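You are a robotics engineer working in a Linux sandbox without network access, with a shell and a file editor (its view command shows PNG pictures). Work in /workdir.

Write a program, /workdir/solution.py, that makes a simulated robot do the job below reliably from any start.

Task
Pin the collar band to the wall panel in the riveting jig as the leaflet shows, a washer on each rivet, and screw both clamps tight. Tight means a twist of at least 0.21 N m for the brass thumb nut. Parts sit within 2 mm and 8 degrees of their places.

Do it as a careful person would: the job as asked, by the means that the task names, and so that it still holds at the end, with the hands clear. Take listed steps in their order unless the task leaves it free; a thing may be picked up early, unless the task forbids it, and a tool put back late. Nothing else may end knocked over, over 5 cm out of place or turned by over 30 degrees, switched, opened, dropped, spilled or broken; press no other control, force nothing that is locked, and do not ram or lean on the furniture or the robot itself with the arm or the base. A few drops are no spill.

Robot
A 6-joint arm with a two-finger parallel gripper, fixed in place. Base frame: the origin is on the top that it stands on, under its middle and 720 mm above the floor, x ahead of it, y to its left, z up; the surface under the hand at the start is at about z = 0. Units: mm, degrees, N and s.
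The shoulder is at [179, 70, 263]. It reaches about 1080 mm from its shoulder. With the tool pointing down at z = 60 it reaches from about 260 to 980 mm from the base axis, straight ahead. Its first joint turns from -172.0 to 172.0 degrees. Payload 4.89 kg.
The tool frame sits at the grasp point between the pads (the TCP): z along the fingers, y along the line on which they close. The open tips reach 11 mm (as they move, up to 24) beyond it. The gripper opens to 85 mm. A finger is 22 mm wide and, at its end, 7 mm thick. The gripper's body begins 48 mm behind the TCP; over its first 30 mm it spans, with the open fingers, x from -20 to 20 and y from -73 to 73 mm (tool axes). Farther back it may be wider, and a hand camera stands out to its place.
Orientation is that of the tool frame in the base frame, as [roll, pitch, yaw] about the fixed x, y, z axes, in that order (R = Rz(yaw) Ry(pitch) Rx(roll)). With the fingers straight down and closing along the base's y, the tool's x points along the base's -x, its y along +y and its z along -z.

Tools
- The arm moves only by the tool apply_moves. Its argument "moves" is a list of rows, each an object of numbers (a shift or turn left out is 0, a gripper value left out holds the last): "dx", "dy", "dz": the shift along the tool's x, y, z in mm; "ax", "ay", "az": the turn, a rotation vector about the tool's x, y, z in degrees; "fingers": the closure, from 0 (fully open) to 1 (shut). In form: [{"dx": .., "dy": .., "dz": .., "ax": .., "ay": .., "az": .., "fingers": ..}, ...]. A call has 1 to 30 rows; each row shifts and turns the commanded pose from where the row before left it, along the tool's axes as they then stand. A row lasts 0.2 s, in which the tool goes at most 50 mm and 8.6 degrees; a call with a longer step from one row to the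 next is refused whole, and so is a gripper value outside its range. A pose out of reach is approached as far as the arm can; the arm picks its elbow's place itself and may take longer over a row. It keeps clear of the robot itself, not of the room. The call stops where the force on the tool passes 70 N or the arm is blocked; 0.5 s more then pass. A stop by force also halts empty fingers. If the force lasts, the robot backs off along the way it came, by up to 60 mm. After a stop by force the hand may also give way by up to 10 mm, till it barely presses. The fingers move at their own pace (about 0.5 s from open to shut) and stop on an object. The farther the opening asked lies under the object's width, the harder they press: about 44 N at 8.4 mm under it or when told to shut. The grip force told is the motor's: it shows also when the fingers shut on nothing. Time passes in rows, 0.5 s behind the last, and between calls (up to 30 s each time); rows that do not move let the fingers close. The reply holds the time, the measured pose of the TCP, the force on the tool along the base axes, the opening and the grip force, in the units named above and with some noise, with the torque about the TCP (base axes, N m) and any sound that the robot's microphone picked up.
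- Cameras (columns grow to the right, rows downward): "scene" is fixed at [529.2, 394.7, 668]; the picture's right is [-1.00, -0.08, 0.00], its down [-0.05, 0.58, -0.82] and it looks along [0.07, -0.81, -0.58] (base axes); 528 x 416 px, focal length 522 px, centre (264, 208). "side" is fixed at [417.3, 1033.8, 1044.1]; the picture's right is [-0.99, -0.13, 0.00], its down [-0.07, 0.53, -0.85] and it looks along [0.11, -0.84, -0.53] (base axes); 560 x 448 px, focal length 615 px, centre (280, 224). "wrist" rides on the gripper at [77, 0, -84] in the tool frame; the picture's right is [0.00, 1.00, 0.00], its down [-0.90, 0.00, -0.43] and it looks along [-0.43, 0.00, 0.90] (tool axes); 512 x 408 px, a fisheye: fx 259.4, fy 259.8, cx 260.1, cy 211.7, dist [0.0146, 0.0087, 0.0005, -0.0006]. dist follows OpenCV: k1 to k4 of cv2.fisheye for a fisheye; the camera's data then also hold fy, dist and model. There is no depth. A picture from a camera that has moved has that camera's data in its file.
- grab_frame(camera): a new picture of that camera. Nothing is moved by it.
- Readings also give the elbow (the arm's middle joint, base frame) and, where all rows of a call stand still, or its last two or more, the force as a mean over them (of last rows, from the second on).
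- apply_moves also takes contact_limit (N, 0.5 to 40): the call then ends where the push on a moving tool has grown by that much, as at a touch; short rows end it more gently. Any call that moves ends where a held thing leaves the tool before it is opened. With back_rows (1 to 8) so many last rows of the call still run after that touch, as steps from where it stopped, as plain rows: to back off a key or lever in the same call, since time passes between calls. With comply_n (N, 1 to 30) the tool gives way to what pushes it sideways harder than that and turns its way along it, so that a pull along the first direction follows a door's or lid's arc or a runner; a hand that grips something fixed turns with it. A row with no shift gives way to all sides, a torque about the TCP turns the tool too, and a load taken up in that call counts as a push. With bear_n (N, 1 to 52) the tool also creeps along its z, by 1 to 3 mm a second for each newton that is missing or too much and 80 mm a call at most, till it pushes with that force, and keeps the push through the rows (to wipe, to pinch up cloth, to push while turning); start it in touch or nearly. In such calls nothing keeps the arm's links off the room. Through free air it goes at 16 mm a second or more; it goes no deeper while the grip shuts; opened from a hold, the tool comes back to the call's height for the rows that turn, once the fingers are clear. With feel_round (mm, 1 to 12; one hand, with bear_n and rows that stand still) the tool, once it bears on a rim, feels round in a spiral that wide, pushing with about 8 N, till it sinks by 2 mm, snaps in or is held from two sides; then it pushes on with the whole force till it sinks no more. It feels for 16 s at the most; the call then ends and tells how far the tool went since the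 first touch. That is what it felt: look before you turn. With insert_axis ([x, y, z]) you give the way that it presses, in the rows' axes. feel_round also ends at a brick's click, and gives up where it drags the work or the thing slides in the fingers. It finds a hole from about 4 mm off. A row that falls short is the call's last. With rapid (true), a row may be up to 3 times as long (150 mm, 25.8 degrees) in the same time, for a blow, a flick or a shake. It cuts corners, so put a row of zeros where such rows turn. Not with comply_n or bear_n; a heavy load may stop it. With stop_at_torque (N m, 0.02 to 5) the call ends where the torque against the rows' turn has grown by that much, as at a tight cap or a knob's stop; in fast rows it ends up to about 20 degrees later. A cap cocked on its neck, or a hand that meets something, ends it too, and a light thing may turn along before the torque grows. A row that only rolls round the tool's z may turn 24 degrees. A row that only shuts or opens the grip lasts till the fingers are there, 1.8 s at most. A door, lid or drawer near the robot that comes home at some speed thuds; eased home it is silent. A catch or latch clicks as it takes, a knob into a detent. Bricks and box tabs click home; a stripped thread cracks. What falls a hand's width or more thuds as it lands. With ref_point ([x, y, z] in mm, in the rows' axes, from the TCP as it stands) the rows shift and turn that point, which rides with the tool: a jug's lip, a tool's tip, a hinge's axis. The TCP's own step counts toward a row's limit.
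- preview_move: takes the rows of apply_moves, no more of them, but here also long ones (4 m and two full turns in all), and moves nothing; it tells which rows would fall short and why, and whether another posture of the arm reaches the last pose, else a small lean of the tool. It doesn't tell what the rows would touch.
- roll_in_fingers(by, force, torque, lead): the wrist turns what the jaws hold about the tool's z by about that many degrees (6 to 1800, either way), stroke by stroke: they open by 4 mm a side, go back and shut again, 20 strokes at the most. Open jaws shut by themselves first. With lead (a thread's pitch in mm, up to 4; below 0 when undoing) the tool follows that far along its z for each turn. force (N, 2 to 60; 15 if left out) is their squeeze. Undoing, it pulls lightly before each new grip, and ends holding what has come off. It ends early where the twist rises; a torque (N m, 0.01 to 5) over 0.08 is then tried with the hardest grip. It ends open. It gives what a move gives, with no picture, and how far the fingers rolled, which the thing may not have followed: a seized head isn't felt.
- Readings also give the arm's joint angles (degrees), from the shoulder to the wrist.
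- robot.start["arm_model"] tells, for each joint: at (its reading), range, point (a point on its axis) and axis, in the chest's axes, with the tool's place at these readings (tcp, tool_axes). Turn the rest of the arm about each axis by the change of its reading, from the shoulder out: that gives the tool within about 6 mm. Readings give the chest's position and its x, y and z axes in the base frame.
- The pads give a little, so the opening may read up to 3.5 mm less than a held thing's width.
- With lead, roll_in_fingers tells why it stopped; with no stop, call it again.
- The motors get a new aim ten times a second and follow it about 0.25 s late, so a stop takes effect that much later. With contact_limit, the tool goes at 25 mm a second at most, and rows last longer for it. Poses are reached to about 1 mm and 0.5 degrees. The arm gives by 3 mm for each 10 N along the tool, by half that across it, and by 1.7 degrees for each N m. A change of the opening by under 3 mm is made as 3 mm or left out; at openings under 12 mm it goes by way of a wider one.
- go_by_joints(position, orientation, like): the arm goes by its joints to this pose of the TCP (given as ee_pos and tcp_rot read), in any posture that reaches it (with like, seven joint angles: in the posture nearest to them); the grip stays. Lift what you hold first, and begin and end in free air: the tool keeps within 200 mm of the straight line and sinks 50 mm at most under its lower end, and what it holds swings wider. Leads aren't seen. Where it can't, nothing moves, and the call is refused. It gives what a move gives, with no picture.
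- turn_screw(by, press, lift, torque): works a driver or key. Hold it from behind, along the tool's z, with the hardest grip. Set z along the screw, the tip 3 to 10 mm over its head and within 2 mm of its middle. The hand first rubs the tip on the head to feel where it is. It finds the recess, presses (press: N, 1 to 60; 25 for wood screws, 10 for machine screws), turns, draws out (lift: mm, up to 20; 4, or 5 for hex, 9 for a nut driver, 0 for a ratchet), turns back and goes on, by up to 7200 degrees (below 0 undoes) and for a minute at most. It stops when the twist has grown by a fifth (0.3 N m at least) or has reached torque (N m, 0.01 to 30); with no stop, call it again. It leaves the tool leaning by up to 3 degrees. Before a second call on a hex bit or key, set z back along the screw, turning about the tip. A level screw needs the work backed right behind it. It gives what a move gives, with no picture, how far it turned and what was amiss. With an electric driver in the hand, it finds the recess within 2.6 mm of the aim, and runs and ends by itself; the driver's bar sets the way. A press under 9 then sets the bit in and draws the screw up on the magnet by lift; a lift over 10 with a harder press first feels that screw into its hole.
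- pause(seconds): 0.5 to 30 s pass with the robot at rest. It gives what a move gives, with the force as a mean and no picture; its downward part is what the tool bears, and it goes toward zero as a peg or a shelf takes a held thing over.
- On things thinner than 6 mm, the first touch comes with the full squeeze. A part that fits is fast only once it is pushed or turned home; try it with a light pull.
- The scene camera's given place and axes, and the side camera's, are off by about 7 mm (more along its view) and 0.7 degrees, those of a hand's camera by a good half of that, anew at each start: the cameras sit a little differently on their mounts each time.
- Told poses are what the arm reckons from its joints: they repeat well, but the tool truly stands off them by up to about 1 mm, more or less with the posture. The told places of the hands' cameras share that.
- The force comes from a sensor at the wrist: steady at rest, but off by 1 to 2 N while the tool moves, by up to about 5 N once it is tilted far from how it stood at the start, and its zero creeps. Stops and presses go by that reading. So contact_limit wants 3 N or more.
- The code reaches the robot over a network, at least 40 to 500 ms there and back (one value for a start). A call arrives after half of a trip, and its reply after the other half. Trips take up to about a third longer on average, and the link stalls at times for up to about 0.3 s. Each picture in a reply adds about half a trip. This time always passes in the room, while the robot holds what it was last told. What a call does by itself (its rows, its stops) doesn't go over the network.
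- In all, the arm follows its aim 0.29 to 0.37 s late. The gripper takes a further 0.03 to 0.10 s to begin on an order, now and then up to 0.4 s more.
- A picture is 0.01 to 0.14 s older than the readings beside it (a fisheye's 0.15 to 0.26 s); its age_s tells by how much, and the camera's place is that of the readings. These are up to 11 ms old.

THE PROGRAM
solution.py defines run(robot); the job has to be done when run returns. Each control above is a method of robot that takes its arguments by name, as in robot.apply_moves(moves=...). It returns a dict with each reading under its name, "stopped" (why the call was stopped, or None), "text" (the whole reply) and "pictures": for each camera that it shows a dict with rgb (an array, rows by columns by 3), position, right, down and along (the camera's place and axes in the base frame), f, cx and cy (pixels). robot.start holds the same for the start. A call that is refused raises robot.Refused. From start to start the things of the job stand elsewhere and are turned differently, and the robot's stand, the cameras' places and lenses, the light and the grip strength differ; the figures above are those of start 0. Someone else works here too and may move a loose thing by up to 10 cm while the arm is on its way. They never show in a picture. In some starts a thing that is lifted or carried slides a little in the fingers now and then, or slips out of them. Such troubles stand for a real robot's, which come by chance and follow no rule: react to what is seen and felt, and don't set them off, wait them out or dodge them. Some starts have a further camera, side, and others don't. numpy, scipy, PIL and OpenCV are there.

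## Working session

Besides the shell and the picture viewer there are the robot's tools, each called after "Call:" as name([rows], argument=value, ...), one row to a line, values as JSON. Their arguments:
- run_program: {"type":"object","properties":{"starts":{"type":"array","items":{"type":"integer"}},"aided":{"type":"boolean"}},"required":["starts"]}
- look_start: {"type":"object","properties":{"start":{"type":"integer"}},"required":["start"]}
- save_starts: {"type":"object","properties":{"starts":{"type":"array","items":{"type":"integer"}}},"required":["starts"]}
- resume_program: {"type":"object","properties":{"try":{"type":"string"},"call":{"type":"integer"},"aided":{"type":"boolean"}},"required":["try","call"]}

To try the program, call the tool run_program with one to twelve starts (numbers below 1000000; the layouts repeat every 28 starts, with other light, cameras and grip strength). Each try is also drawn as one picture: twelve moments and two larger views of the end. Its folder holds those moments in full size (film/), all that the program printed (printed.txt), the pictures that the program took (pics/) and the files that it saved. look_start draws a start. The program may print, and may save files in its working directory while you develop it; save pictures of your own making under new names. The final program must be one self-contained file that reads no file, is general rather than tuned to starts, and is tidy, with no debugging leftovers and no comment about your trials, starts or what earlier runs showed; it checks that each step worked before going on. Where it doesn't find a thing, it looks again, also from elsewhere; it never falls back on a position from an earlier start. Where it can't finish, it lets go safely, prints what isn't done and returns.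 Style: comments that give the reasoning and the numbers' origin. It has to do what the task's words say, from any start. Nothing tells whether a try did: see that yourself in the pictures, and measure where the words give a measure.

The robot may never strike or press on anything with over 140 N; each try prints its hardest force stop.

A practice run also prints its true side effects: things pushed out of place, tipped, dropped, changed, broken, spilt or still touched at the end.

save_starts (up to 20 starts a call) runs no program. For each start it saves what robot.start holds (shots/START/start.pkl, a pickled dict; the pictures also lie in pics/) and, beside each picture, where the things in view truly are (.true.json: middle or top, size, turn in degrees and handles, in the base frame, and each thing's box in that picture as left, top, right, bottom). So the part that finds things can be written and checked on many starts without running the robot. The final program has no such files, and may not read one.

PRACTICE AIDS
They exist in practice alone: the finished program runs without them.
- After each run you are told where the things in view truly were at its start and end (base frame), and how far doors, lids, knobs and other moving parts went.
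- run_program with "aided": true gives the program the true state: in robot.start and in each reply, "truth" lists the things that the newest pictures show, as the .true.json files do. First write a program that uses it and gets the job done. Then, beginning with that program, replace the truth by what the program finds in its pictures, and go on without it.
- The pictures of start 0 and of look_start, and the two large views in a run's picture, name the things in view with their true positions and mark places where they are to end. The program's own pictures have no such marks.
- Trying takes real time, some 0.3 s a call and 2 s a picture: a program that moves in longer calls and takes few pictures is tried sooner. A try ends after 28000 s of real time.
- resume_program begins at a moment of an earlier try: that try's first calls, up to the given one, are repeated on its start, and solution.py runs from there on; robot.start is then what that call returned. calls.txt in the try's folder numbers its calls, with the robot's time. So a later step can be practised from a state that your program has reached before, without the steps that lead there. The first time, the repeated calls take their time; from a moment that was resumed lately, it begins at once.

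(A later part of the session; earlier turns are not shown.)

Call:
run_program(starts=[198,199,201,203,204,206,207,208,209,211,213,223])

```text
start 198: the program ran to its end; ended at 1294 s after 717 calls; force stops 0; side effects: none; picture: runs/026_start198/film.png
truly, at the start (base frame, mm): toothed wall panel middle [1058.0, -293.0, 28.0], turned -180.0 degrees; lipped collar band middle [1058.0, -186.0, 27.0], turned -180.0 degrees; flat-head rivet middle [501.0, -90.0, 23.0], turned 171.0 degrees; copper washer middle [555.0, -190.0, 25.0], turned -180.0 degrees; flat-head rivet middle [814.0, -394.0, 5.0], turned -172.0 degrees; copper washer middle [509.0, -190.0, 25.0], turned -180.0 degrees; flat-head rivet middle [605.0, -102.0, 23.0], turned 164.0 degrees; copper washer middle [463.0, -190.0, 25.0], turned -180.0 degrees; flat-head rivet middle [382.0, -98.0, 23.0], turned 131.0 degrees; copper washer middle [417.0, -190.0, 25.0], turned -180.0 degrees; flat-head rivet middle [358.0, -359.0, 23.0], turned 8.0 degrees; copper washer middle [371.0, -190.0, 25.0], turned -180.0 degrees; strap clamp middle [601.0, -314.0, 18.0], turned -146.0 degrees; strap clamp middle [442.0, -354.0, 18.0], turned 45.0 degrees; brass thumb nut middle [546.0, -127.0, 20.0], turned -41.0 degrees; brass thumb nut middle [414.0, -283.0, 20.0], turned -52.0 degrees
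truly, at the end (base frame, mm): toothed wall panel middle [759.0, -212.0, 38.0], turned 180.0 degrees; lipped collar band middle [760.0, -180.0, 38.0], turned 180.0 degrees; flat-head rivet middle [759.0, -185.0, 38.0], turned 172.0 degrees; copper washer middle [760.0, -185.0, 33.0], turned -173.0 degrees; flat-head rivet middle [680.0, -184.0, 38.0], turned -75.0 degrees; copper washer middle [800.0, -185.0, 33.0], turned -159.0 degrees; flat-head rivet middle [799.0, -185.0, 38.0], turned 163.0 degrees; copper washer middle [680.0, -184.0, 33.0], turned -125.0 degrees; flat-head rivet middle [840.0, -184.0, 38.0], turned 124.0 degrees; copper washer middle [840.0, -185.0, 33.0], turned -159.0 degrees; flat-head rivet middle [719.0, -185.0, 38.0], turned 14.0 degrees; copper washer middle [719.0, -185.0, 33.0], turned -136.0 degrees; strap clamp middle [636.0, -185.0, 37.0], turned -179.0 degrees; strap clamp middle [884.0, -184.0, 37.0], turned 0.0 degrees; brass thumb nut middle [637.0, -185.0, 51.0], turned -57.0 degrees; brass thumb nut middle [883.0, -185.0, 51.0], turned -72.0 degrees
Trying again, since the fingers have no room at the washer.
A nut is tight: its twist reached 0.32 N m.
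A nut is tight: its twist reached 0.32 N m.
All parts are in place.

start 199: the program ran to its end; ended at 1398 s after 781 calls; force stops 0; side effects: none; picture: runs/026_start199/film.png
truly, at the start (base frame, mm): toothed wall panel middle [393.0, -142.0, 28.0], turned -90.0 degrees; lipped collar band middle [286.0, -142.0, 27.0], turned -90.0 degrees; flat-head rivet middle [252.0, -663.0, 23.0], turned 95.0 degrees; copper washer middle [290.0, -645.0, 25.0], turned -90.0 degrees; flat-head rivet middle [460.0, -507.0, 23.0], turned 146.0 degrees; copper washer middle [290.0, -691.0, 25.0], turned -90.0 degrees; flat-head rivet middle [343.0, -673.0, 23.0], turned 52.0 degrees; copper washer middle [290.0, -737.0, 25.0], turned -90.0 degrees; flat-head rivet middle [488.0, -727.0, 5.0], turned -128.0 degrees; copper washer middle [290.0, -783.0, 25.0], turned -90.0 degrees; flat-head rivet middle [197.0, -762.0, 23.0], turned -20.0 degrees; copper washer middle [290.0, -829.0, 25.0], turned -90.0 degrees; strap clamp middle [431.0, -810.0, 21.0], turned 76.0 degrees; strap clamp middle [349.0, -751.0, 23.0], turned -27.0 degrees; brass thumb nut middle [220.0, -164.0, 20.0], turned -127.0 degrees; brass thumb nut middle [411.0, -536.0, 20.0], turned -158.0 degrees
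truly, at the end (base frame, mm): toothed wall panel middle [313.0, -440.0, 38.0], turned -90.0 degrees; lipped collar band middle [281.0, -440.0, 38.0], turned -90.0 degrees; flat-head rivet middle [285.0, -360.0, 38.0], turned 99.0 degrees; copper washer middle [285.0, -480.0, 33.0], turned -98.0 degrees; flat-head rivet middle [285.0, -440.0, 38.0], turned 148.0 degrees; copper washer middle [286.0, -400.0, 33.0], turned -77.0 degrees; flat-head rivet middle [285.0, -480.0, 38.0], turned 58.0 degrees; copper washer middle [285.0, -520.0, 33.0], turned -66.0 degrees; flat-head rivet middle [285.0, -520.0, 38.0], turned 47.0 degrees; copper washer middle [285.0, -440.0, 33.0], turned -50.0 degrees; flat-head rivet middle [285.0, -400.0, 38.0], turned -2.0 degrees; copper washer middle [285.0, -360.0, 33.0], turned -81.0 degrees; strap clamp middle [285.0, -564.0, 37.0], turned -90.0 degrees; strap clamp middle [286.0, -316.0, 37.0], turned 91.0 degrees; brass thumb nut middle [285.0, -563.0, 51.0], turned -168.0 degrees; brass thumb nut middle [285.0, -317.0, 51.0], turned 179.0 degrees
A nut is tight: its twist reached 0.32 N m.
A nut is tight: its twist reached 0.32 N m.
All parts are in place.

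start 201: the program ran to its end; ended at 1333 s after 781 calls; force stops 0; side effects: none; picture: runs/026_start201/film.png
truly, at the start (base frame, mm): toothed wall panel middle [1058.0, -143.0, 28.0], turned 180.0 degrees; lipped collar band middle [1058.0, -36.0, 27.0], turned 180.0 degrees; flat-head rivet middle [420.0, -135.0, 23.0], turned 68.0 degrees; copper washer middle [555.0, -40.0, 25.0], turned 180.0 degrees; flat-head rivet middle [498.0, -245.0, 5.0], turned -148.0 degrees; copper washer middle [509.0, -40.0, 25.0], turned 180.0 degrees; flat-head rivet middle [384.0, -11.0, 23.0], turned -14.0 degrees; copper washer middle [463.0, -40.0, 25.0], turned 180.0 degrees; flat-head rivet middle [508.0, -126.0, 23.0], turned -93.0 degrees; copper washer middle [417.0, -40.0, 25.0], turned 180.0 degrees; flat-head rivet middle [612.0, 57.0, 23.0], turned 105.0 degrees; copper washer middle [371.0, -40.0, 25.0], turned 180.0 degrees; strap clamp middle [526.0, 67.0, 18.0], turned -167.0 degrees; strap clamp middle [420.0, 44.0, 18.0], turned 105.0 degrees; brass thumb nut middle [561.0, -229.0, 12.0], turned 3.0 degrees; brass thumb nut middle [969.0, 25.0, 20.0], turned -100.0 degrees
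truly, at the end (base frame, mm): toothed wall panel middle [759.0, -62.0, 38.0], turned 180.0 degrees; lipped collar band middle [760.0, -31.0, 38.0], turned 180.0 degrees; flat-head rivet middle [840.0, -35.0, 38.0], turned 75.0 degrees; copper washer middle [760.0, -35.0, 33.0], turned 177.0 degrees; flat-head rivet middle [680.0, -35.0, 38.0], turned 71.0 degrees; copper washer middle [720.0, -35.0, 33.0], turned -156.0 degrees; flat-head rivet middle [720.0, -35.0, 38.0], turned -12.0 degrees; copper washer middle [680.0, -35.0, 33.0], turned -133.0 degrees; flat-head rivet middle [800.0, -35.0, 38.0], turned -100.0 degrees; copper washer middle [840.0, -35.0, 33.0], turned 150.0 degrees; flat-head rivet middle [760.0, -35.0, 38.0], turned 107.0 degrees; copper washer middle [800.0, -35.0, 33.0], turned -141.0 degrees; strap clamp middle [636.0, -35.0, 37.0], turned 180.0 degrees; strap clamp middle [884.0, -35.0, 37.0], turned -1.0 degrees; brass thumb nut middle [637.0, -34.0, 51.0], turned -7.0 degrees; brass thumb nut middle [883.0, -35.0, 51.0], turned -123.0 degrees
A nut is tight: its twist reached 0.32 N m.
A nut is tight: its twist reached 0.32 N m.
All parts are in place.

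start 203: the program ran to its end; ended at 1361 s after 827 calls; force stops 0; side effects: none; picture: runs/026_start203/film.png
truly, at the start (base frame, mm): toothed wall panel middle [1058.0, -143.0, 28.0], turned 180.0 degrees; lipped collar band middle [1058.0, -36.0, 27.0], turned 180.0 degrees; flat-head rivet middle [496.0, 37.0, 23.0], turned -93.0 degrees; copper washer middle [555.0, -40.0, 25.0], turned 180.0 degrees; flat-head rivet middle [770.0, -190.0, 23.0], turned -15.0 degrees; copper washer middle [509.0, -40.0, 25.0], turned 180.0 degrees; flat-head rivet middle [624.0, -201.0, 23.0], turned 72.0 degrees; copper washer middle [463.0, -40.0, 25.0], turned 180.0 degrees; flat-head rivet middle [470.0, -3.0, 23.0], turned -93.0 degrees; copper washer middle [417.0, -40.0, 25.0], turned 180.0 degrees; flat-head rivet middle [435.0, -207.0, 23.0], turned 5.0 degrees; copper washer middle [371.0, -40.0, 25.0], turned 180.0 degrees; strap clamp middle [447.0, 68.0, 18.0], turned -171.0 degrees; strap clamp middle [698.0, -224.0, 16.0], turned 146.0 degrees; brass thumb nut middle [997.0, 18.0, 20.0], turned -179.0 degrees; brass thumb nut middle [709.0, 52.0, 20.0], turned -167.0 degrees
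truly, at the end (base frame, mm): toothed wall panel middle [759.0, -62.0, 38.0], turned 180.0 degrees; lipped collar band middle [760.0, -31.0, 38.0], turned 180.0 degrees; flat-head rivet middle [720.0, -35.0, 38.0], turned -88.0 degrees; copper washer middle [720.0, -35.0, 33.0], turned 165.0 degrees; flat-head rivet middle [840.0, -35.0, 38.0], turned -15.0 degrees; copper washer middle [840.0, -35.0, 33.0], turned -163.0 degrees; flat-head rivet middle [760.0, -35.0, 38.0], turned 73.0 degrees; copper washer middle [800.0, -35.0, 33.0], turned 149.0 degrees; flat-head rivet middle [800.0, -35.0, 38.0], turned -90.0 degrees; copper washer middle [760.0, -35.0, 33.0], turned 158.0 degrees; flat-head rivet middle [680.0, -34.0, 38.0], turned 10.0 degrees; copper washer middle [680.0, -34.0, 33.0], turned 156.0 degrees; strap clamp middle [884.0, -34.0, 37.0], turned 0.0 degrees; strap clamp middle [636.0, -34.0, 37.0], turned -180.0 degrees; brass thumb nut middle [637.0, -34.0, 51.0], turned 146.0 degrees; brass thumb nut middle [883.0, -34.0, 51.0], turned 179.0 degrees
A nut is tight: its twist reached 0.32 N m.
A nut is tight: its twist reached 0.27 N m.
All parts are in place.

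start 204: the program ran to its end; ended at 1370 s after 767 calls; force stops 0; side effects: none; picture: runs/026_start204/film.png
truly, at the start (base frame, mm): toothed wall panel middle [754.0, -743.0, 28.0], turned 135.0 degrees; lipped collar band middle [829.0, -667.0, 27.0], turned 135.0 degrees; flat-head rivet middle [554.0, -268.0, 23.0], turned 155.0 degrees; copper washer middle [470.0, -314.0, 25.0], turned 135.0 degrees; flat-head rivet middle [250.0, -329.0, 23.0], turned 25.0 degrees; copper washer middle [438.0, -282.0, 25.0], turned 135.0 degrees; flat-head rivet middle [395.0, -504.0, 11.0], turned -120.0 degrees; copper washer middle [405.0, -249.0, 25.0], turned 135.0 degrees; flat-head rivet middle [447.0, -178.0, 23.0], turned 75.0 degrees; copper washer middle [373.0, -217.0, 25.0], turned 135.0 degrees; flat-head rivet middle [384.0, -471.0, 23.0], turned 12.0 degrees; copper washer middle [340.0, -184.0, 25.0], turned 135.0 degrees; strap clamp middle [309.0, -402.0, 17.0], turned 25.0 degrees; strap clamp middle [248.0, -244.0, 18.0], turned 72.0 degrees; brass thumb nut middle [814.0, -542.0, 20.0], turned -7.0 degrees; brass thumb nut middle [622.0, -338.0, 20.0], turned 58.0 degrees
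truly, at the end (base frame, mm): toothed wall panel middle [599.0, -474.0, 38.0], turned 135.0 degrees; lipped collar band middle [622.0, -453.0, 38.0], turned 135.0 degrees; flat-head rivet middle [675.0, -512.0, 38.0], turned 135.0 degrees; copper washer middle [675.0, -512.0, 33.0], turned 54.0 degrees; flat-head rivet middle [647.0, -484.0, 38.0], turned 25.0 degrees; copper washer middle [562.0, -399.0, 33.0], turned 137.0 degrees; flat-head rivet middle [591.0, -427.0, 38.0], turned -118.0 degrees; copper washer middle [590.0, -427.0, 33.0], turned 127.0 degrees; flat-head rivet middle [619.0, -455.0, 38.0], turned 87.0 degrees; copper washer middle [647.0, -484.0, 33.0], turned 110.0 degrees; flat-head rivet middle [562.0, -399.0, 38.0], turned 7.0 degrees; copper washer middle [619.0, -455.0, 33.0], turned 84.0 degrees; strap clamp middle [531.0, -368.0, 37.0], turned 135.0 degrees; strap clamp middle [706.0, -543.0, 37.0], turned -45.0 degrees; brass thumb nut middle [532.0, -369.0, 51.0], turned -34.0 degrees; brass thumb nut middle [706.0, -543.0, 51.0], turned 42.0 degrees
A nut is tight: its twist reached 0.32 N m.
A nut is tight: its twist reached 0.32 N m.
All parts are in place.

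start 206: the program ran to its end; ended at 1128 s after 713 calls; force stops 0; side effects: none; picture: runs/026_start206/film.png
truly, at the start (base frame, mm): toothed wall panel middle [1058.0, -293.0, 28.0], turned 180.0 degrees; lipped collar band middle [1058.0, -186.0, 27.0], turned 180.0 degrees; flat-head rivet middle [349.0, -321.0, 23.0], turned 71.0 degrees; copper washer middle [555.0, -190.0, 25.0], turned 180.0 degrees; flat-head rivet middle [597.0, -369.0, 23.0], turned -89.0 degrees; copper washer middle [509.0, -190.0, 25.0], turned 180.0 degrees; flat-head rivet middle [504.0, -136.0, 23.0], turned 163.0 degrees; copper washer middle [463.0, -190.0, 25.0], turned 180.0 degrees; flat-head rivet middle [375.0, -152.0, 23.0], turned 95.0 degrees; copper washer middle [417.0, -190.0, 25.0], turned 180.0 degrees; flat-head rivet middle [526.0, -279.0, 23.0], turned 23.0 degrees; copper washer middle [371.0, -190.0, 25.0], turned 180.0 degrees; strap clamp middle [553.0, -329.0, 18.0], turned -61.0 degrees; strap clamp middle [452.0, -385.0, 6.0], turned -178.0 degrees; brass thumb nut middle [974.0, -83.0, 20.0], turned 123.0 degrees; brass thumb nut middle [713.0, -360.0, 20.0], turned -44.0 degrees
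truly, at the end (base frame, mm): toothed wall panel middle [759.0, -212.0, 38.0], turned 180.0 degrees; lipped collar band middle [760.0, -180.0, 38.0], turned 180.0 degrees; flat-head rivet middle [720.0, -184.0, 38.0], turned 76.0 degrees; copper washer middle [760.0, -184.0, 33.0], turned 174.0 degrees; flat-head rivet middle [840.0, -185.0, 38.0], turned -90.0 degrees; copper washer middle [720.0, -185.0, 33.0], turned 153.0 degrees; flat-head rivet middle [760.0, -184.0, 38.0], turned 142.0 degrees; copper washer middle [840.0, -185.0, 33.0], turned -175.0 degrees; flat-head rivet middle [680.0, -184.0, 38.0], turned 92.0 degrees; copper washer middle [800.0, -184.0, 33.0], turned 173.0 degrees; flat-head rivet middle [800.0, -184.0, 38.0], turned 16.0 degrees; copper washer middle [680.0, -184.0, 33.0], turned 168.0 degrees; strap clamp middle [883.0, -185.0, 37.0], turned 0.0 degrees; strap clamp middle [636.0, -185.0, 37.0], turned -179.0 degrees; brass thumb nut middle [637.0, -185.0, 51.0], turned 89.0 degrees; brass thumb nut middle [883.0, -185.0, 51.0], turned -74.0 degrees
A nut is tight: its twist reached 0.32 N m.
A nut is tight: its twist reached 0.32 N m.
All parts are in place.

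start 207: the program ran to its end; ended at 1196 s after 722 calls; force stops 0; side effects: none; picture: runs/026_start207/film.png
truly, at the start (base frame, mm): toothed wall panel middle [1058.0, -93.0, 28.0], turned 180.0 degrees; lipped collar band middle [1058.0, 14.0, 27.0], turned 180.0 degrees; flat-head rivet middle [355.0, 55.0, 23.0], turned 38.0 degrees; copper washer middle [555.0, 10.0, 25.0], turned 180.0 degrees; flat-head rivet middle [477.0, -102.0, 23.0], turned -106.0 degrees; copper washer middle [509.0, 10.0, 25.0], turned 180.0 degrees; flat-head rivet middle [348.0, -167.0, 23.0], turned -7.0 degrees; copper washer middle [463.0, 10.0, 25.0], turned 180.0 degrees; flat-head rivet middle [581.0, -150.0, 23.0], turned 104.0 degrees; copper washer middle [417.0, 10.0, 25.0], turned 180.0 degrees; flat-head rivet middle [519.0, 83.0, 23.0], turned 16.0 degrees; copper washer middle [371.0, 10.0, 25.0], turned 180.0 degrees; strap clamp middle [681.0, -178.0, 14.0], turned -39.0 degrees; strap clamp middle [408.0, 79.0, 18.0], turned -15.0 degrees; brass thumb nut middle [486.0, -144.0, 20.0], turned 117.0 degrees; brass thumb nut middle [855.0, -129.0, 20.0], turned 133.0 degrees
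truly, at the end (base frame, mm): toothed wall panel middle [760.0, -12.0, 38.0], turned -180.0 degrees; lipped collar band middle [759.0, 20.0, 38.0], turned -180.0 degrees; flat-head rivet middle [840.0, 16.0, 38.0], turned 43.0 degrees; copper washer middle [760.0, 15.0, 33.0], turned 176.0 degrees; flat-head rivet middle [800.0, 16.0, 38.0], turned -102.0 degrees; copper washer middle [680.0, 15.0, 33.0], turned 173.0 degrees; flat-head rivet middle [680.0, 15.0, 38.0], turned -5.0 degrees; copper washer middle [800.0, 16.0, 33.0], turned 158.0 degrees; flat-head rivet middle [720.0, 16.0, 38.0], turned 99.0 degrees; copper washer middle [840.0, 16.0, 33.0], turned 116.0 degrees; flat-head rivet middle [760.0, 16.0, 38.0], turned 22.0 degrees; copper washer middle [720.0, 15.0, 33.0], turned 172.0 degrees; strap clamp middle [635.0, 15.0, 37.0], turned -180.0 degrees; strap clamp middle [883.0, 15.0, 37.0], turned 0.0 degrees; brass thumb nut middle [637.0, 15.0, 51.0], turned 84.0 degrees; brass thumb nut middle [883.0, 16.0, 51.0], turned 114.0 degrees
A nut is tight: its twist reached 0.27 N m.
Trying again, since a move was stopped in row 5: the held thing left the tool.
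A nut is tight: its twist reached 0.22 N m.
All parts are in place.

start 208: the program ran to its end; ended at 1177 s after 753 calls; force stops 0; side effects: none; picture: runs/026_start208/film.png
truly, at the start (base frame, mm): toothed wall panel middle [393.0, -142.0, 28.0], turned -90.0 degrees; lipped collar band middle [286.0, -142.0, 27.0], turned -90.0 degrees; flat-head rivet middle [401.0, -654.0, 23.0], turned 77.0 degrees; copper washer middle [290.0, -645.0, 25.0], turned -90.0 degrees; flat-head rivet middle [217.0, -829.0, 23.0], turned 28.0 degrees; copper washer middle [290.0, -691.0, 25.0], turned -90.0 degrees; flat-head rivet middle [402.0, -602.0, 23.0], turned 80.0 degrees; copper washer middle [290.0, -737.0, 25.0], turned -90.0 degrees; flat-head rivet middle [432.0, -765.0, 23.0], turned -128.0 degrees; copper washer middle [290.0, -783.0, 25.0], turned -90.0 degrees; flat-head rivet middle [427.0, -855.0, 23.0], turned 149.0 degrees; copper washer middle [290.0, -829.0, 25.0], turned -90.0 degrees; strap clamp middle [463.0, -454.0, 18.0], turned -106.0 degrees; strap clamp middle [233.0, -719.0, 18.0], turned -40.0 degrees; brass thumb nut middle [199.0, -490.0, 20.0], turned 6.0 degrees; brass thumb nut middle [479.0, -774.0, 13.0], turned -63.0 degrees
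truly, at the end (base frame, mm): toothed wall panel middle [312.0, -440.0, 38.0], turned -90.0 degrees; lipped collar band middle [281.0, -440.0, 38.0], turned -90.0 degrees; flat-head rivet middle [285.0, -480.0, 38.0], turned 83.0 degrees; copper washer middle [285.0, -360.0, 33.0], turned -156.0 degrees; flat-head rivet middle [285.0, -360.0, 38.0], turned 33.0 degrees; copper washer middle [285.0, -400.0, 33.0], turned -70.0 degrees; flat-head rivet middle [285.0, -400.0, 38.0], turned 82.0 degrees; copper washer middle [285.0, -520.0, 33.0], turned -68.0 degrees; flat-head rivet middle [285.0, -440.0, 38.0], turned -122.0 degrees; copper washer middle [285.0, -440.0, 33.0], turned -69.0 degrees; flat-head rivet middle [285.0, -520.0, 38.0], turned 145.0 degrees; copper washer middle [285.0, -480.0, 33.0], turned -67.0 degrees; strap clamp middle [285.0, -564.0, 37.0], turned -90.0 degrees; strap clamp middle [285.0, -316.0, 37.0], turned 90.0 degrees; brass thumb nut middle [285.0, -317.0, 51.0], turned -19.0 degrees; brass thumb nut middle [285.0, -563.0, 51.0], turned -56.0 degrees
A nut is tight: its twist reached 0.32 N m.
A nut is tight: its twist reached 0.32 N m.
All parts are in place.

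start 209: the program ran to its end; ended at 1477 s after 682 calls; force stops 0; side effects: none; picture: runs/026_start209/film.png
truly, at the start (base frame, mm): toothed wall panel middle [753.0, -743.0, 28.0], turned 135.0 degrees; lipped collar band middle [829.0, -667.0, 27.0], turned 135.0 degrees; flat-head rivet middle [286.0, -321.0, 23.0], turned 166.0 degrees; copper washer middle [470.0, -315.0, 25.0], turned 135.0 degrees; flat-head rivet middle [587.0, -283.0, 23.0], turned 171.0 degrees; copper washer middle [438.0, -282.0, 25.0], turned 135.0 degrees; flat-head rivet middle [512.0, -263.0, 23.0], turned 58.0 degrees; copper washer middle [405.0, -250.0, 25.0], turned 135.0 degrees; flat-head rivet middle [222.0, -300.0, 23.0], turned 109.0 degrees; copper washer middle [373.0, -217.0, 25.0], turned 135.0 degrees; flat-head rivet middle [204.0, -278.0, 23.0], turned -130.0 degrees; copper washer middle [340.0, -185.0, 25.0], turned 135.0 degrees; strap clamp middle [381.0, -344.0, 22.0], turned 75.0 degrees; strap clamp middle [298.0, -242.0, 21.0], turned -10.0 degrees; brass thumb nut middle [414.0, -465.0, 20.0], turned -137.0 degrees; brass thumb nut middle [736.0, -443.0, 20.0], turned -80.0 degrees
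truly, at the end (base frame, mm): toothed wall panel middle [599.0, -474.0, 38.0], turned 135.0 degrees; lipped collar band middle [622.0, -453.0, 38.0], turned 135.0 degrees; flat-head rivet middle [619.0, -455.0, 38.0], turned 160.0 degrees; copper washer middle [562.0, -398.0, 33.0], turned 127.0 degrees; flat-head rivet middle [647.0, -483.0, 38.0], turned 169.0 degrees; copper washer middle [590.0, -427.0, 33.0], turned 99.0 degrees; flat-head rivet middle [675.0, -512.0, 38.0], turned 51.0 degrees; copper washer middle [647.0, -483.0, 33.0], turned 123.0 degrees; flat-head rivet middle [562.0, -398.0, 38.0], turned 104.0 degrees; copper washer middle [675.0, -512.0, 33.0], turned 83.0 degrees; flat-head rivet middle [591.0, -427.0, 38.0], turned -138.0 degrees; copper washer middle [619.0, -455.0, 33.0], turned 128.0 degrees; strap clamp middle [707.0, -543.0, 37.0], turned -45.0 degrees; strap clamp middle [531.0, -368.0, 37.0], turned 135.0 degrees; brass thumb nut middle [532.0, -369.0, 51.0], turned -167.0 degrees; brass thumb nut middle [706.0, -542.0, 51.0], turned -108.0 degrees
A nut is tight: its twist reached 0.32 N m.
A nut is tight: its twist reached 0.32 N m.
All parts are in place.

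start 211: the program ran to its end; ended at 1527 s after 929 calls; force stops 0; side effects: none; picture: runs/026_start211/film.png
truly, at the start (base frame, mm): toothed wall panel middle [1058.0, -193.0, 28.0], turned 180.0 degrees; lipped collar band middle [1058.0, -86.0, 27.0], turned 180.0 degrees; flat-head rivet middle [826.0, 7.0, 23.0], turned -1.0 degrees; copper washer middle [555.0, -90.0, 25.0], turned 180.0 degrees; flat-head rivet middle [309.0, -122.0, 5.0], turned -45.0 degrees; copper washer middle [509.0, -90.0, 25.0], turned 180.0 degrees; flat-head rivet middle [734.0, -200.0, 23.0], turned 66.0 degrees; copper washer middle [463.0, -90.0, 25.0], turned 180.0 degrees; flat-head rivet middle [414.0, -30.0, 23.0], turned 106.0 degrees; copper washer middle [417.0, -90.0, 25.0], turned 180.0 degrees; flat-head rivet middle [574.0, -202.0, 23.0], turned -89.0 degrees; copper washer middle [371.0, -90.0, 25.0], turned 180.0 degrees; strap clamp middle [685.0, 4.0, 18.0], turned 156.0 degrees; strap clamp middle [489.0, -263.0, 18.0], turned -29.0 degrees; brass thumb nut middle [692.0, -281.0, 12.0], turned 175.0 degrees; brass thumb nut middle [954.0, -10.0, 20.0], turned -10.0 degrees
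truly, at the end (base frame, mm): toothed wall panel middle [761.0, -112.0, 38.0], turned -180.0 degrees; lipped collar band middle [760.0, -80.0, 38.0], turned -180.0 degrees; flat-head rivet middle [840.0, -84.0, 38.0], turned -8.0 degrees; copper washer middle [760.0, -85.0, 33.0], turned 172.0 degrees; flat-head rivet middle [720.0, -85.0, 38.0], turned 75.0 degrees; copper washer middle [840.0, -84.0, 33.0], turned -147.0 degrees; flat-head rivet middle [800.0, -85.0, 38.0], turned 60.0 degrees; copper washer middle [800.0, -85.0, 33.0], turned 148.0 degrees; flat-head rivet middle [680.0, -85.0, 38.0], turned 99.0 degrees; copper washer middle [720.0, -85.0, 33.0], turned 148.0 degrees; flat-head rivet middle [760.0, -84.0, 38.0], turned -86.0 degrees; copper washer middle [680.0, -85.0, 33.0], turned 140.0 degrees; strap clamp middle [883.0, -84.0, 37.0], turned 0.0 degrees; strap clamp middle [636.0, -85.0, 37.0], turned 180.0 degrees; brass thumb nut middle [637.0, -85.0, 51.0], turned 155.0 degrees; brass thumb nut middle [883.0, -85.0, 51.0], turned -27.0 degrees
Trying again, since a move was stopped in row 5: the held thing left the tool.
Trying again, since a move was stopped in row 10: the held thing left the tool.
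Trying again, since a move was stopped in row 6: the held thing left the tool.
A nut is tight: its twist reached 0.27 N m.
A nut is tight: its twist reached 0.32 N m.
All parts are in place.

start 213: the program ran to its end; ended at 1453 s after 812 calls; force stops 0; side effects: none; picture: runs/026_start213/film.png
truly, at the start (base frame, mm): toothed wall panel middle [1058.0, -193.0, 28.0], turned 180.0 degrees; lipped collar band middle [1058.0, -86.0, 27.0], turned 180.0 degrees; flat-head rivet middle [543.0, -198.0, 23.0], turned 155.0 degrees; copper washer middle [555.0, -90.0, 25.0], turned 180.0 degrees; flat-head rivet middle [722.0, -296.0, 5.0], turned -171.0 degrees; copper washer middle [509.0, -90.0, 25.0], turned 180.0 degrees; flat-head rivet middle [633.0, -230.0, 23.0], turned 92.0 degrees; copper washer middle [463.0, -90.0, 25.0], turned 180.0 degrees; flat-head rivet middle [440.0, -42.0, 23.0], turned 174.0 degrees; copper washer middle [417.0, -90.0, 25.0], turned 180.0 degrees; flat-head rivet middle [538.0, -12.0, 23.0], turned -100.0 degrees; copper washer middle [371.0, -90.0, 25.0], turned 180.0 degrees; strap clamp middle [565.0, -285.0, 6.0], turned -174.0 degrees; strap clamp middle [449.0, 2.0, 18.0], turned 149.0 degrees; brass thumb nut middle [893.0, -8.0, 20.0], turned 11.0 degrees; brass thumb nut middle [855.0, -225.0, 20.0], turned -142.0 degrees
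truly, at the end (base frame, mm): toothed wall panel middle [759.0, -112.0, 38.0], turned 180.0 degrees; lipped collar band middle [759.0, -81.0, 38.0], turned 180.0 degrees; flat-head rivet middle [800.0, -85.0, 38.0], turned 156.0 degrees; copper washer middle [760.0, -85.0, 33.0], turned 173.0 degrees; flat-head rivet middle [680.0, -85.0, 38.0], turned -169.0 degrees; copper washer middle [800.0, -85.0, 33.0], turned -157.0 degrees; flat-head rivet middle [720.0, -85.0, 38.0], turned 90.0 degrees; copper washer middle [720.0, -85.0, 33.0], turned -125.0 degrees; flat-head rivet middle [839.0, -85.0, 38.0], turned 167.0 degrees; copper washer middle [679.0, -85.0, 33.0], turned -129.0 degrees; flat-head rivet middle [760.0, -85.0, 38.0], turned -107.0 degrees; copper washer middle [839.0, -85.0, 33.0], turned -173.0 degrees; strap clamp middle [636.0, -85.0, 37.0], turned 180.0 degrees; strap clamp middle [884.0, -84.0, 37.0], turned 0.0 degrees; brass thumb nut middle [637.0, -84.0, 51.0], turned -12.0 degrees; brass thumb nut middle [883.0, -85.0, 51.0], turned -165.0 degrees
A nut is tight: its twist reached 0.27 N m.
A nut is tight: its twist reached 0.27 N m.
All parts are in place.

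start 223: the program ran to its end; ended at 1287 s after 822 calls; force stops 0; side effects: none; picture: runs/026_start223/film.png
truly, at the start (base frame, mm): toothed wall panel middle [753.0, -743.0, 28.0], turned 135.0 degrees; lipped collar band middle [829.0, -667.0, 27.0], turned 135.0 degrees; flat-head rivet middle [363.0, -157.0, 23.0], turned 45.0 degrees; copper washer middle [470.0, -315.0, 25.0], turned 135.0 degrees; flat-head rivet middle [685.0, -416.0, 23.0], turned -122.0 degrees; copper washer middle [438.0, -282.0, 25.0], turned 135.0 degrees; flat-head rivet middle [632.0, -341.0, 23.0], turned 135.0 degrees; copper washer middle [405.0, -250.0, 25.0], turned 135.0 degrees; flat-head rivet middle [359.0, -398.0, 23.0], turned 69.0 degrees; copper washer middle [373.0, -217.0, 25.0], turned 135.0 degrees; flat-head rivet middle [221.0, -301.0, 23.0], turned -163.0 degrees; copper washer middle [340.0, -185.0, 25.0], turned 135.0 degrees; strap clamp middle [454.0, -143.0, 18.0], turned -177.0 degrees; strap clamp middle [353.0, -333.0, 18.0], turned -58.0 degrees; brass thumb nut middle [508.0, -623.0, 10.0], turned -155.0 degrees; brass thumb nut middle [643.0, -657.0, 20.0], turned -142.0 degrees
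truly, at the end (base frame, mm): toothed wall panel middle [600.0, -475.0, 38.0], turned 135.0 degrees; lipped collar band middle [622.0, -453.0, 38.0], turned 135.0 degrees; flat-head rivet middle [563.0, -399.0, 38.0], turned 53.0 degrees; copper washer middle [648.0, -484.0, 33.0], turned 126.0 degrees; flat-head rivet middle [676.0, -512.0, 38.0], turned -120.0 degrees; copper washer middle [562.0, -399.0, 33.0], turned 127.0 degrees; flat-head rivet middle [647.0, -484.0, 38.0], turned 137.0 degrees; copper washer middle [591.0, -428.0, 33.0], turned 103.0 degrees; flat-head rivet middle [619.0, -456.0, 38.0], turned 63.0 degrees; copper washer middle [676.0, -512.0, 33.0], turned 79.0 degrees; flat-head rivet middle [591.0, -428.0, 38.0], turned -163.0 degrees; copper washer middle [619.0, -456.0, 33.0], turned 101.0 degrees; strap clamp middle [707.0, -544.0, 37.0], turned -45.0 degrees; strap clamp middle [531.0, -369.0, 37.0], turned 135.0 degrees; brass thumb nut middle [532.0, -369.0, 51.0], turned 178.0 degrees; brass thumb nut middle [706.0, -543.0, 51.0], turned 22.0 degrees
Trying again, since the clamp did not go on.
A nut is tight: its twist reached 0.32 N m.
A nut is tight: its twist reached 0.32 N m.
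All parts are in place.
```

```bash
cd /workdir && ls -la solution.py && wc -l solution.py && python3 -c "import ast;ast.parse(open('solution.py').read());print('ok')" && grep -nE "open\(|pickle|truth|imwrite|\.save\(" solution.py | head; ls -d runs/026_*; ls runs/026_start211; for s in 198 207 211 223; do echo "== $s"; cat runs/026_start$s/printed.txt | tail -25; done
```

```text
-rw-r--r-- 1 agent agent 93749 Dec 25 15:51 solution.py
1776 solution.py
ok
runs/026_start198
runs/026_start199
runs/026_start201
runs/026_start203
runs/026_start204
runs/026_start206
runs/026_start207
runs/026_start208
runs/026_start209
runs/026_start211
runs/026_start213
runs/026_start223
calls.txt
film
film.png
pics
printed.txt
solution.py
== 198
Trying again, since the fingers have no room at the washer.
A nut is tight: its twist reached 0.32 N m.
A nut is tight: its twist reached 0.32 N m.
All parts are in place.
== 207
A nut is tight: its twist reached 0.27 N m.
Trying again, since a move was stopped in row 5: the held thing left the tool.
A nut is tight: its twist reached 0.22 N m.
All parts are in place.
== 211
Trying again, since a move was stopped in row 5: the held thing left the tool.
Trying again, since a move was stopped in row 10: the held thing left the tool.
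Trying again, since a move was stopped in row 6: the held thing left the tool.
A nut is tight: its twist reached 0.27 N m.
A nut is tight: its twist reached 0.32 N m.
All parts are in place.
== 223
Trying again, since the clamp did not go on.
A nut is tight: its twist reached 0.32 N m.
A nut is tight: its twist reached 0.32 N m.
All parts are in place.
```

View /workdir/runs/026_start211/film.png

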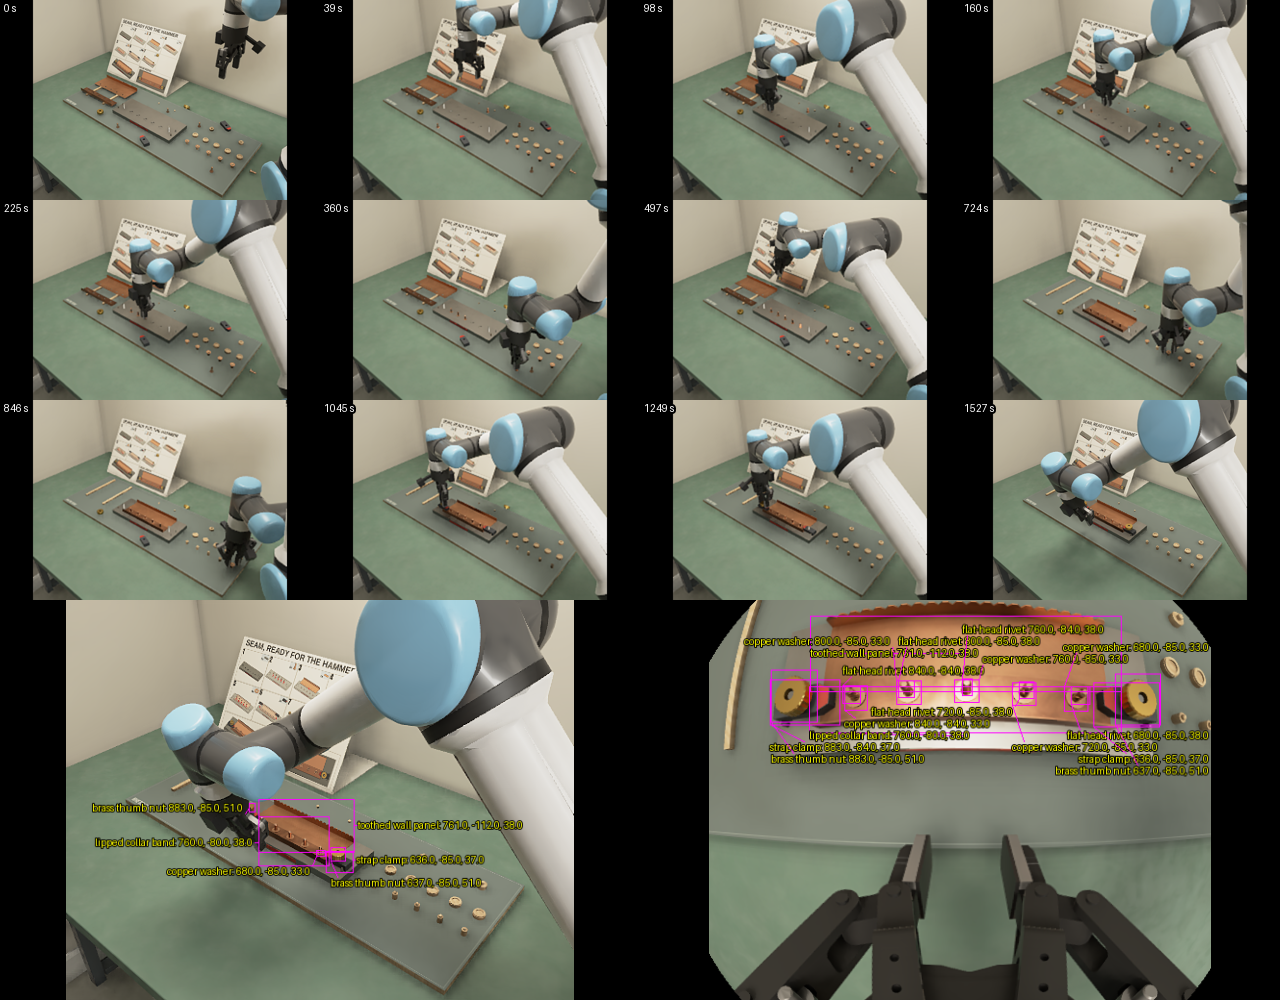

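View /workdir/runs/026_start207/film.png

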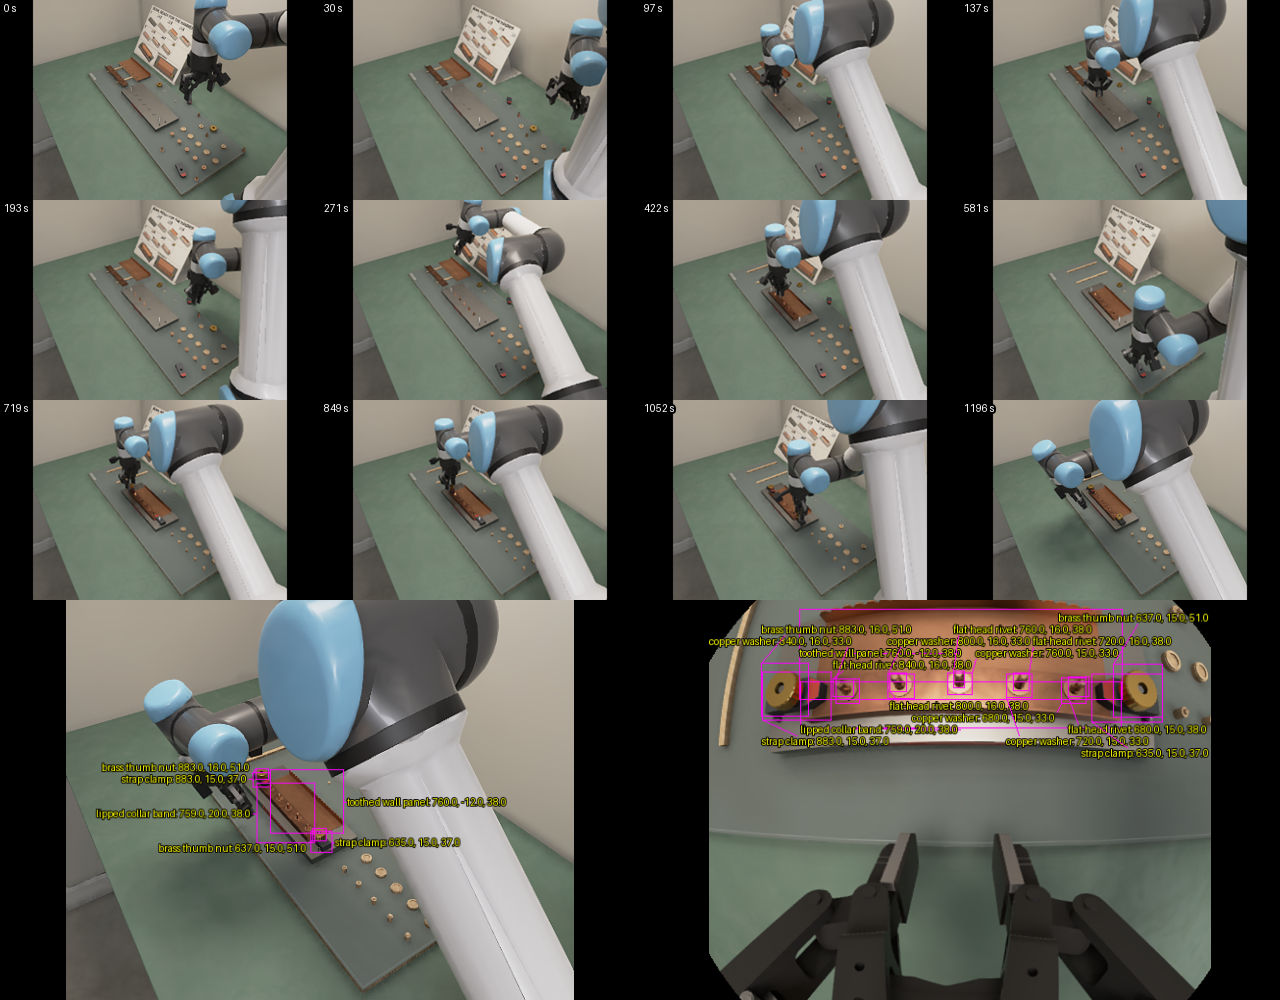

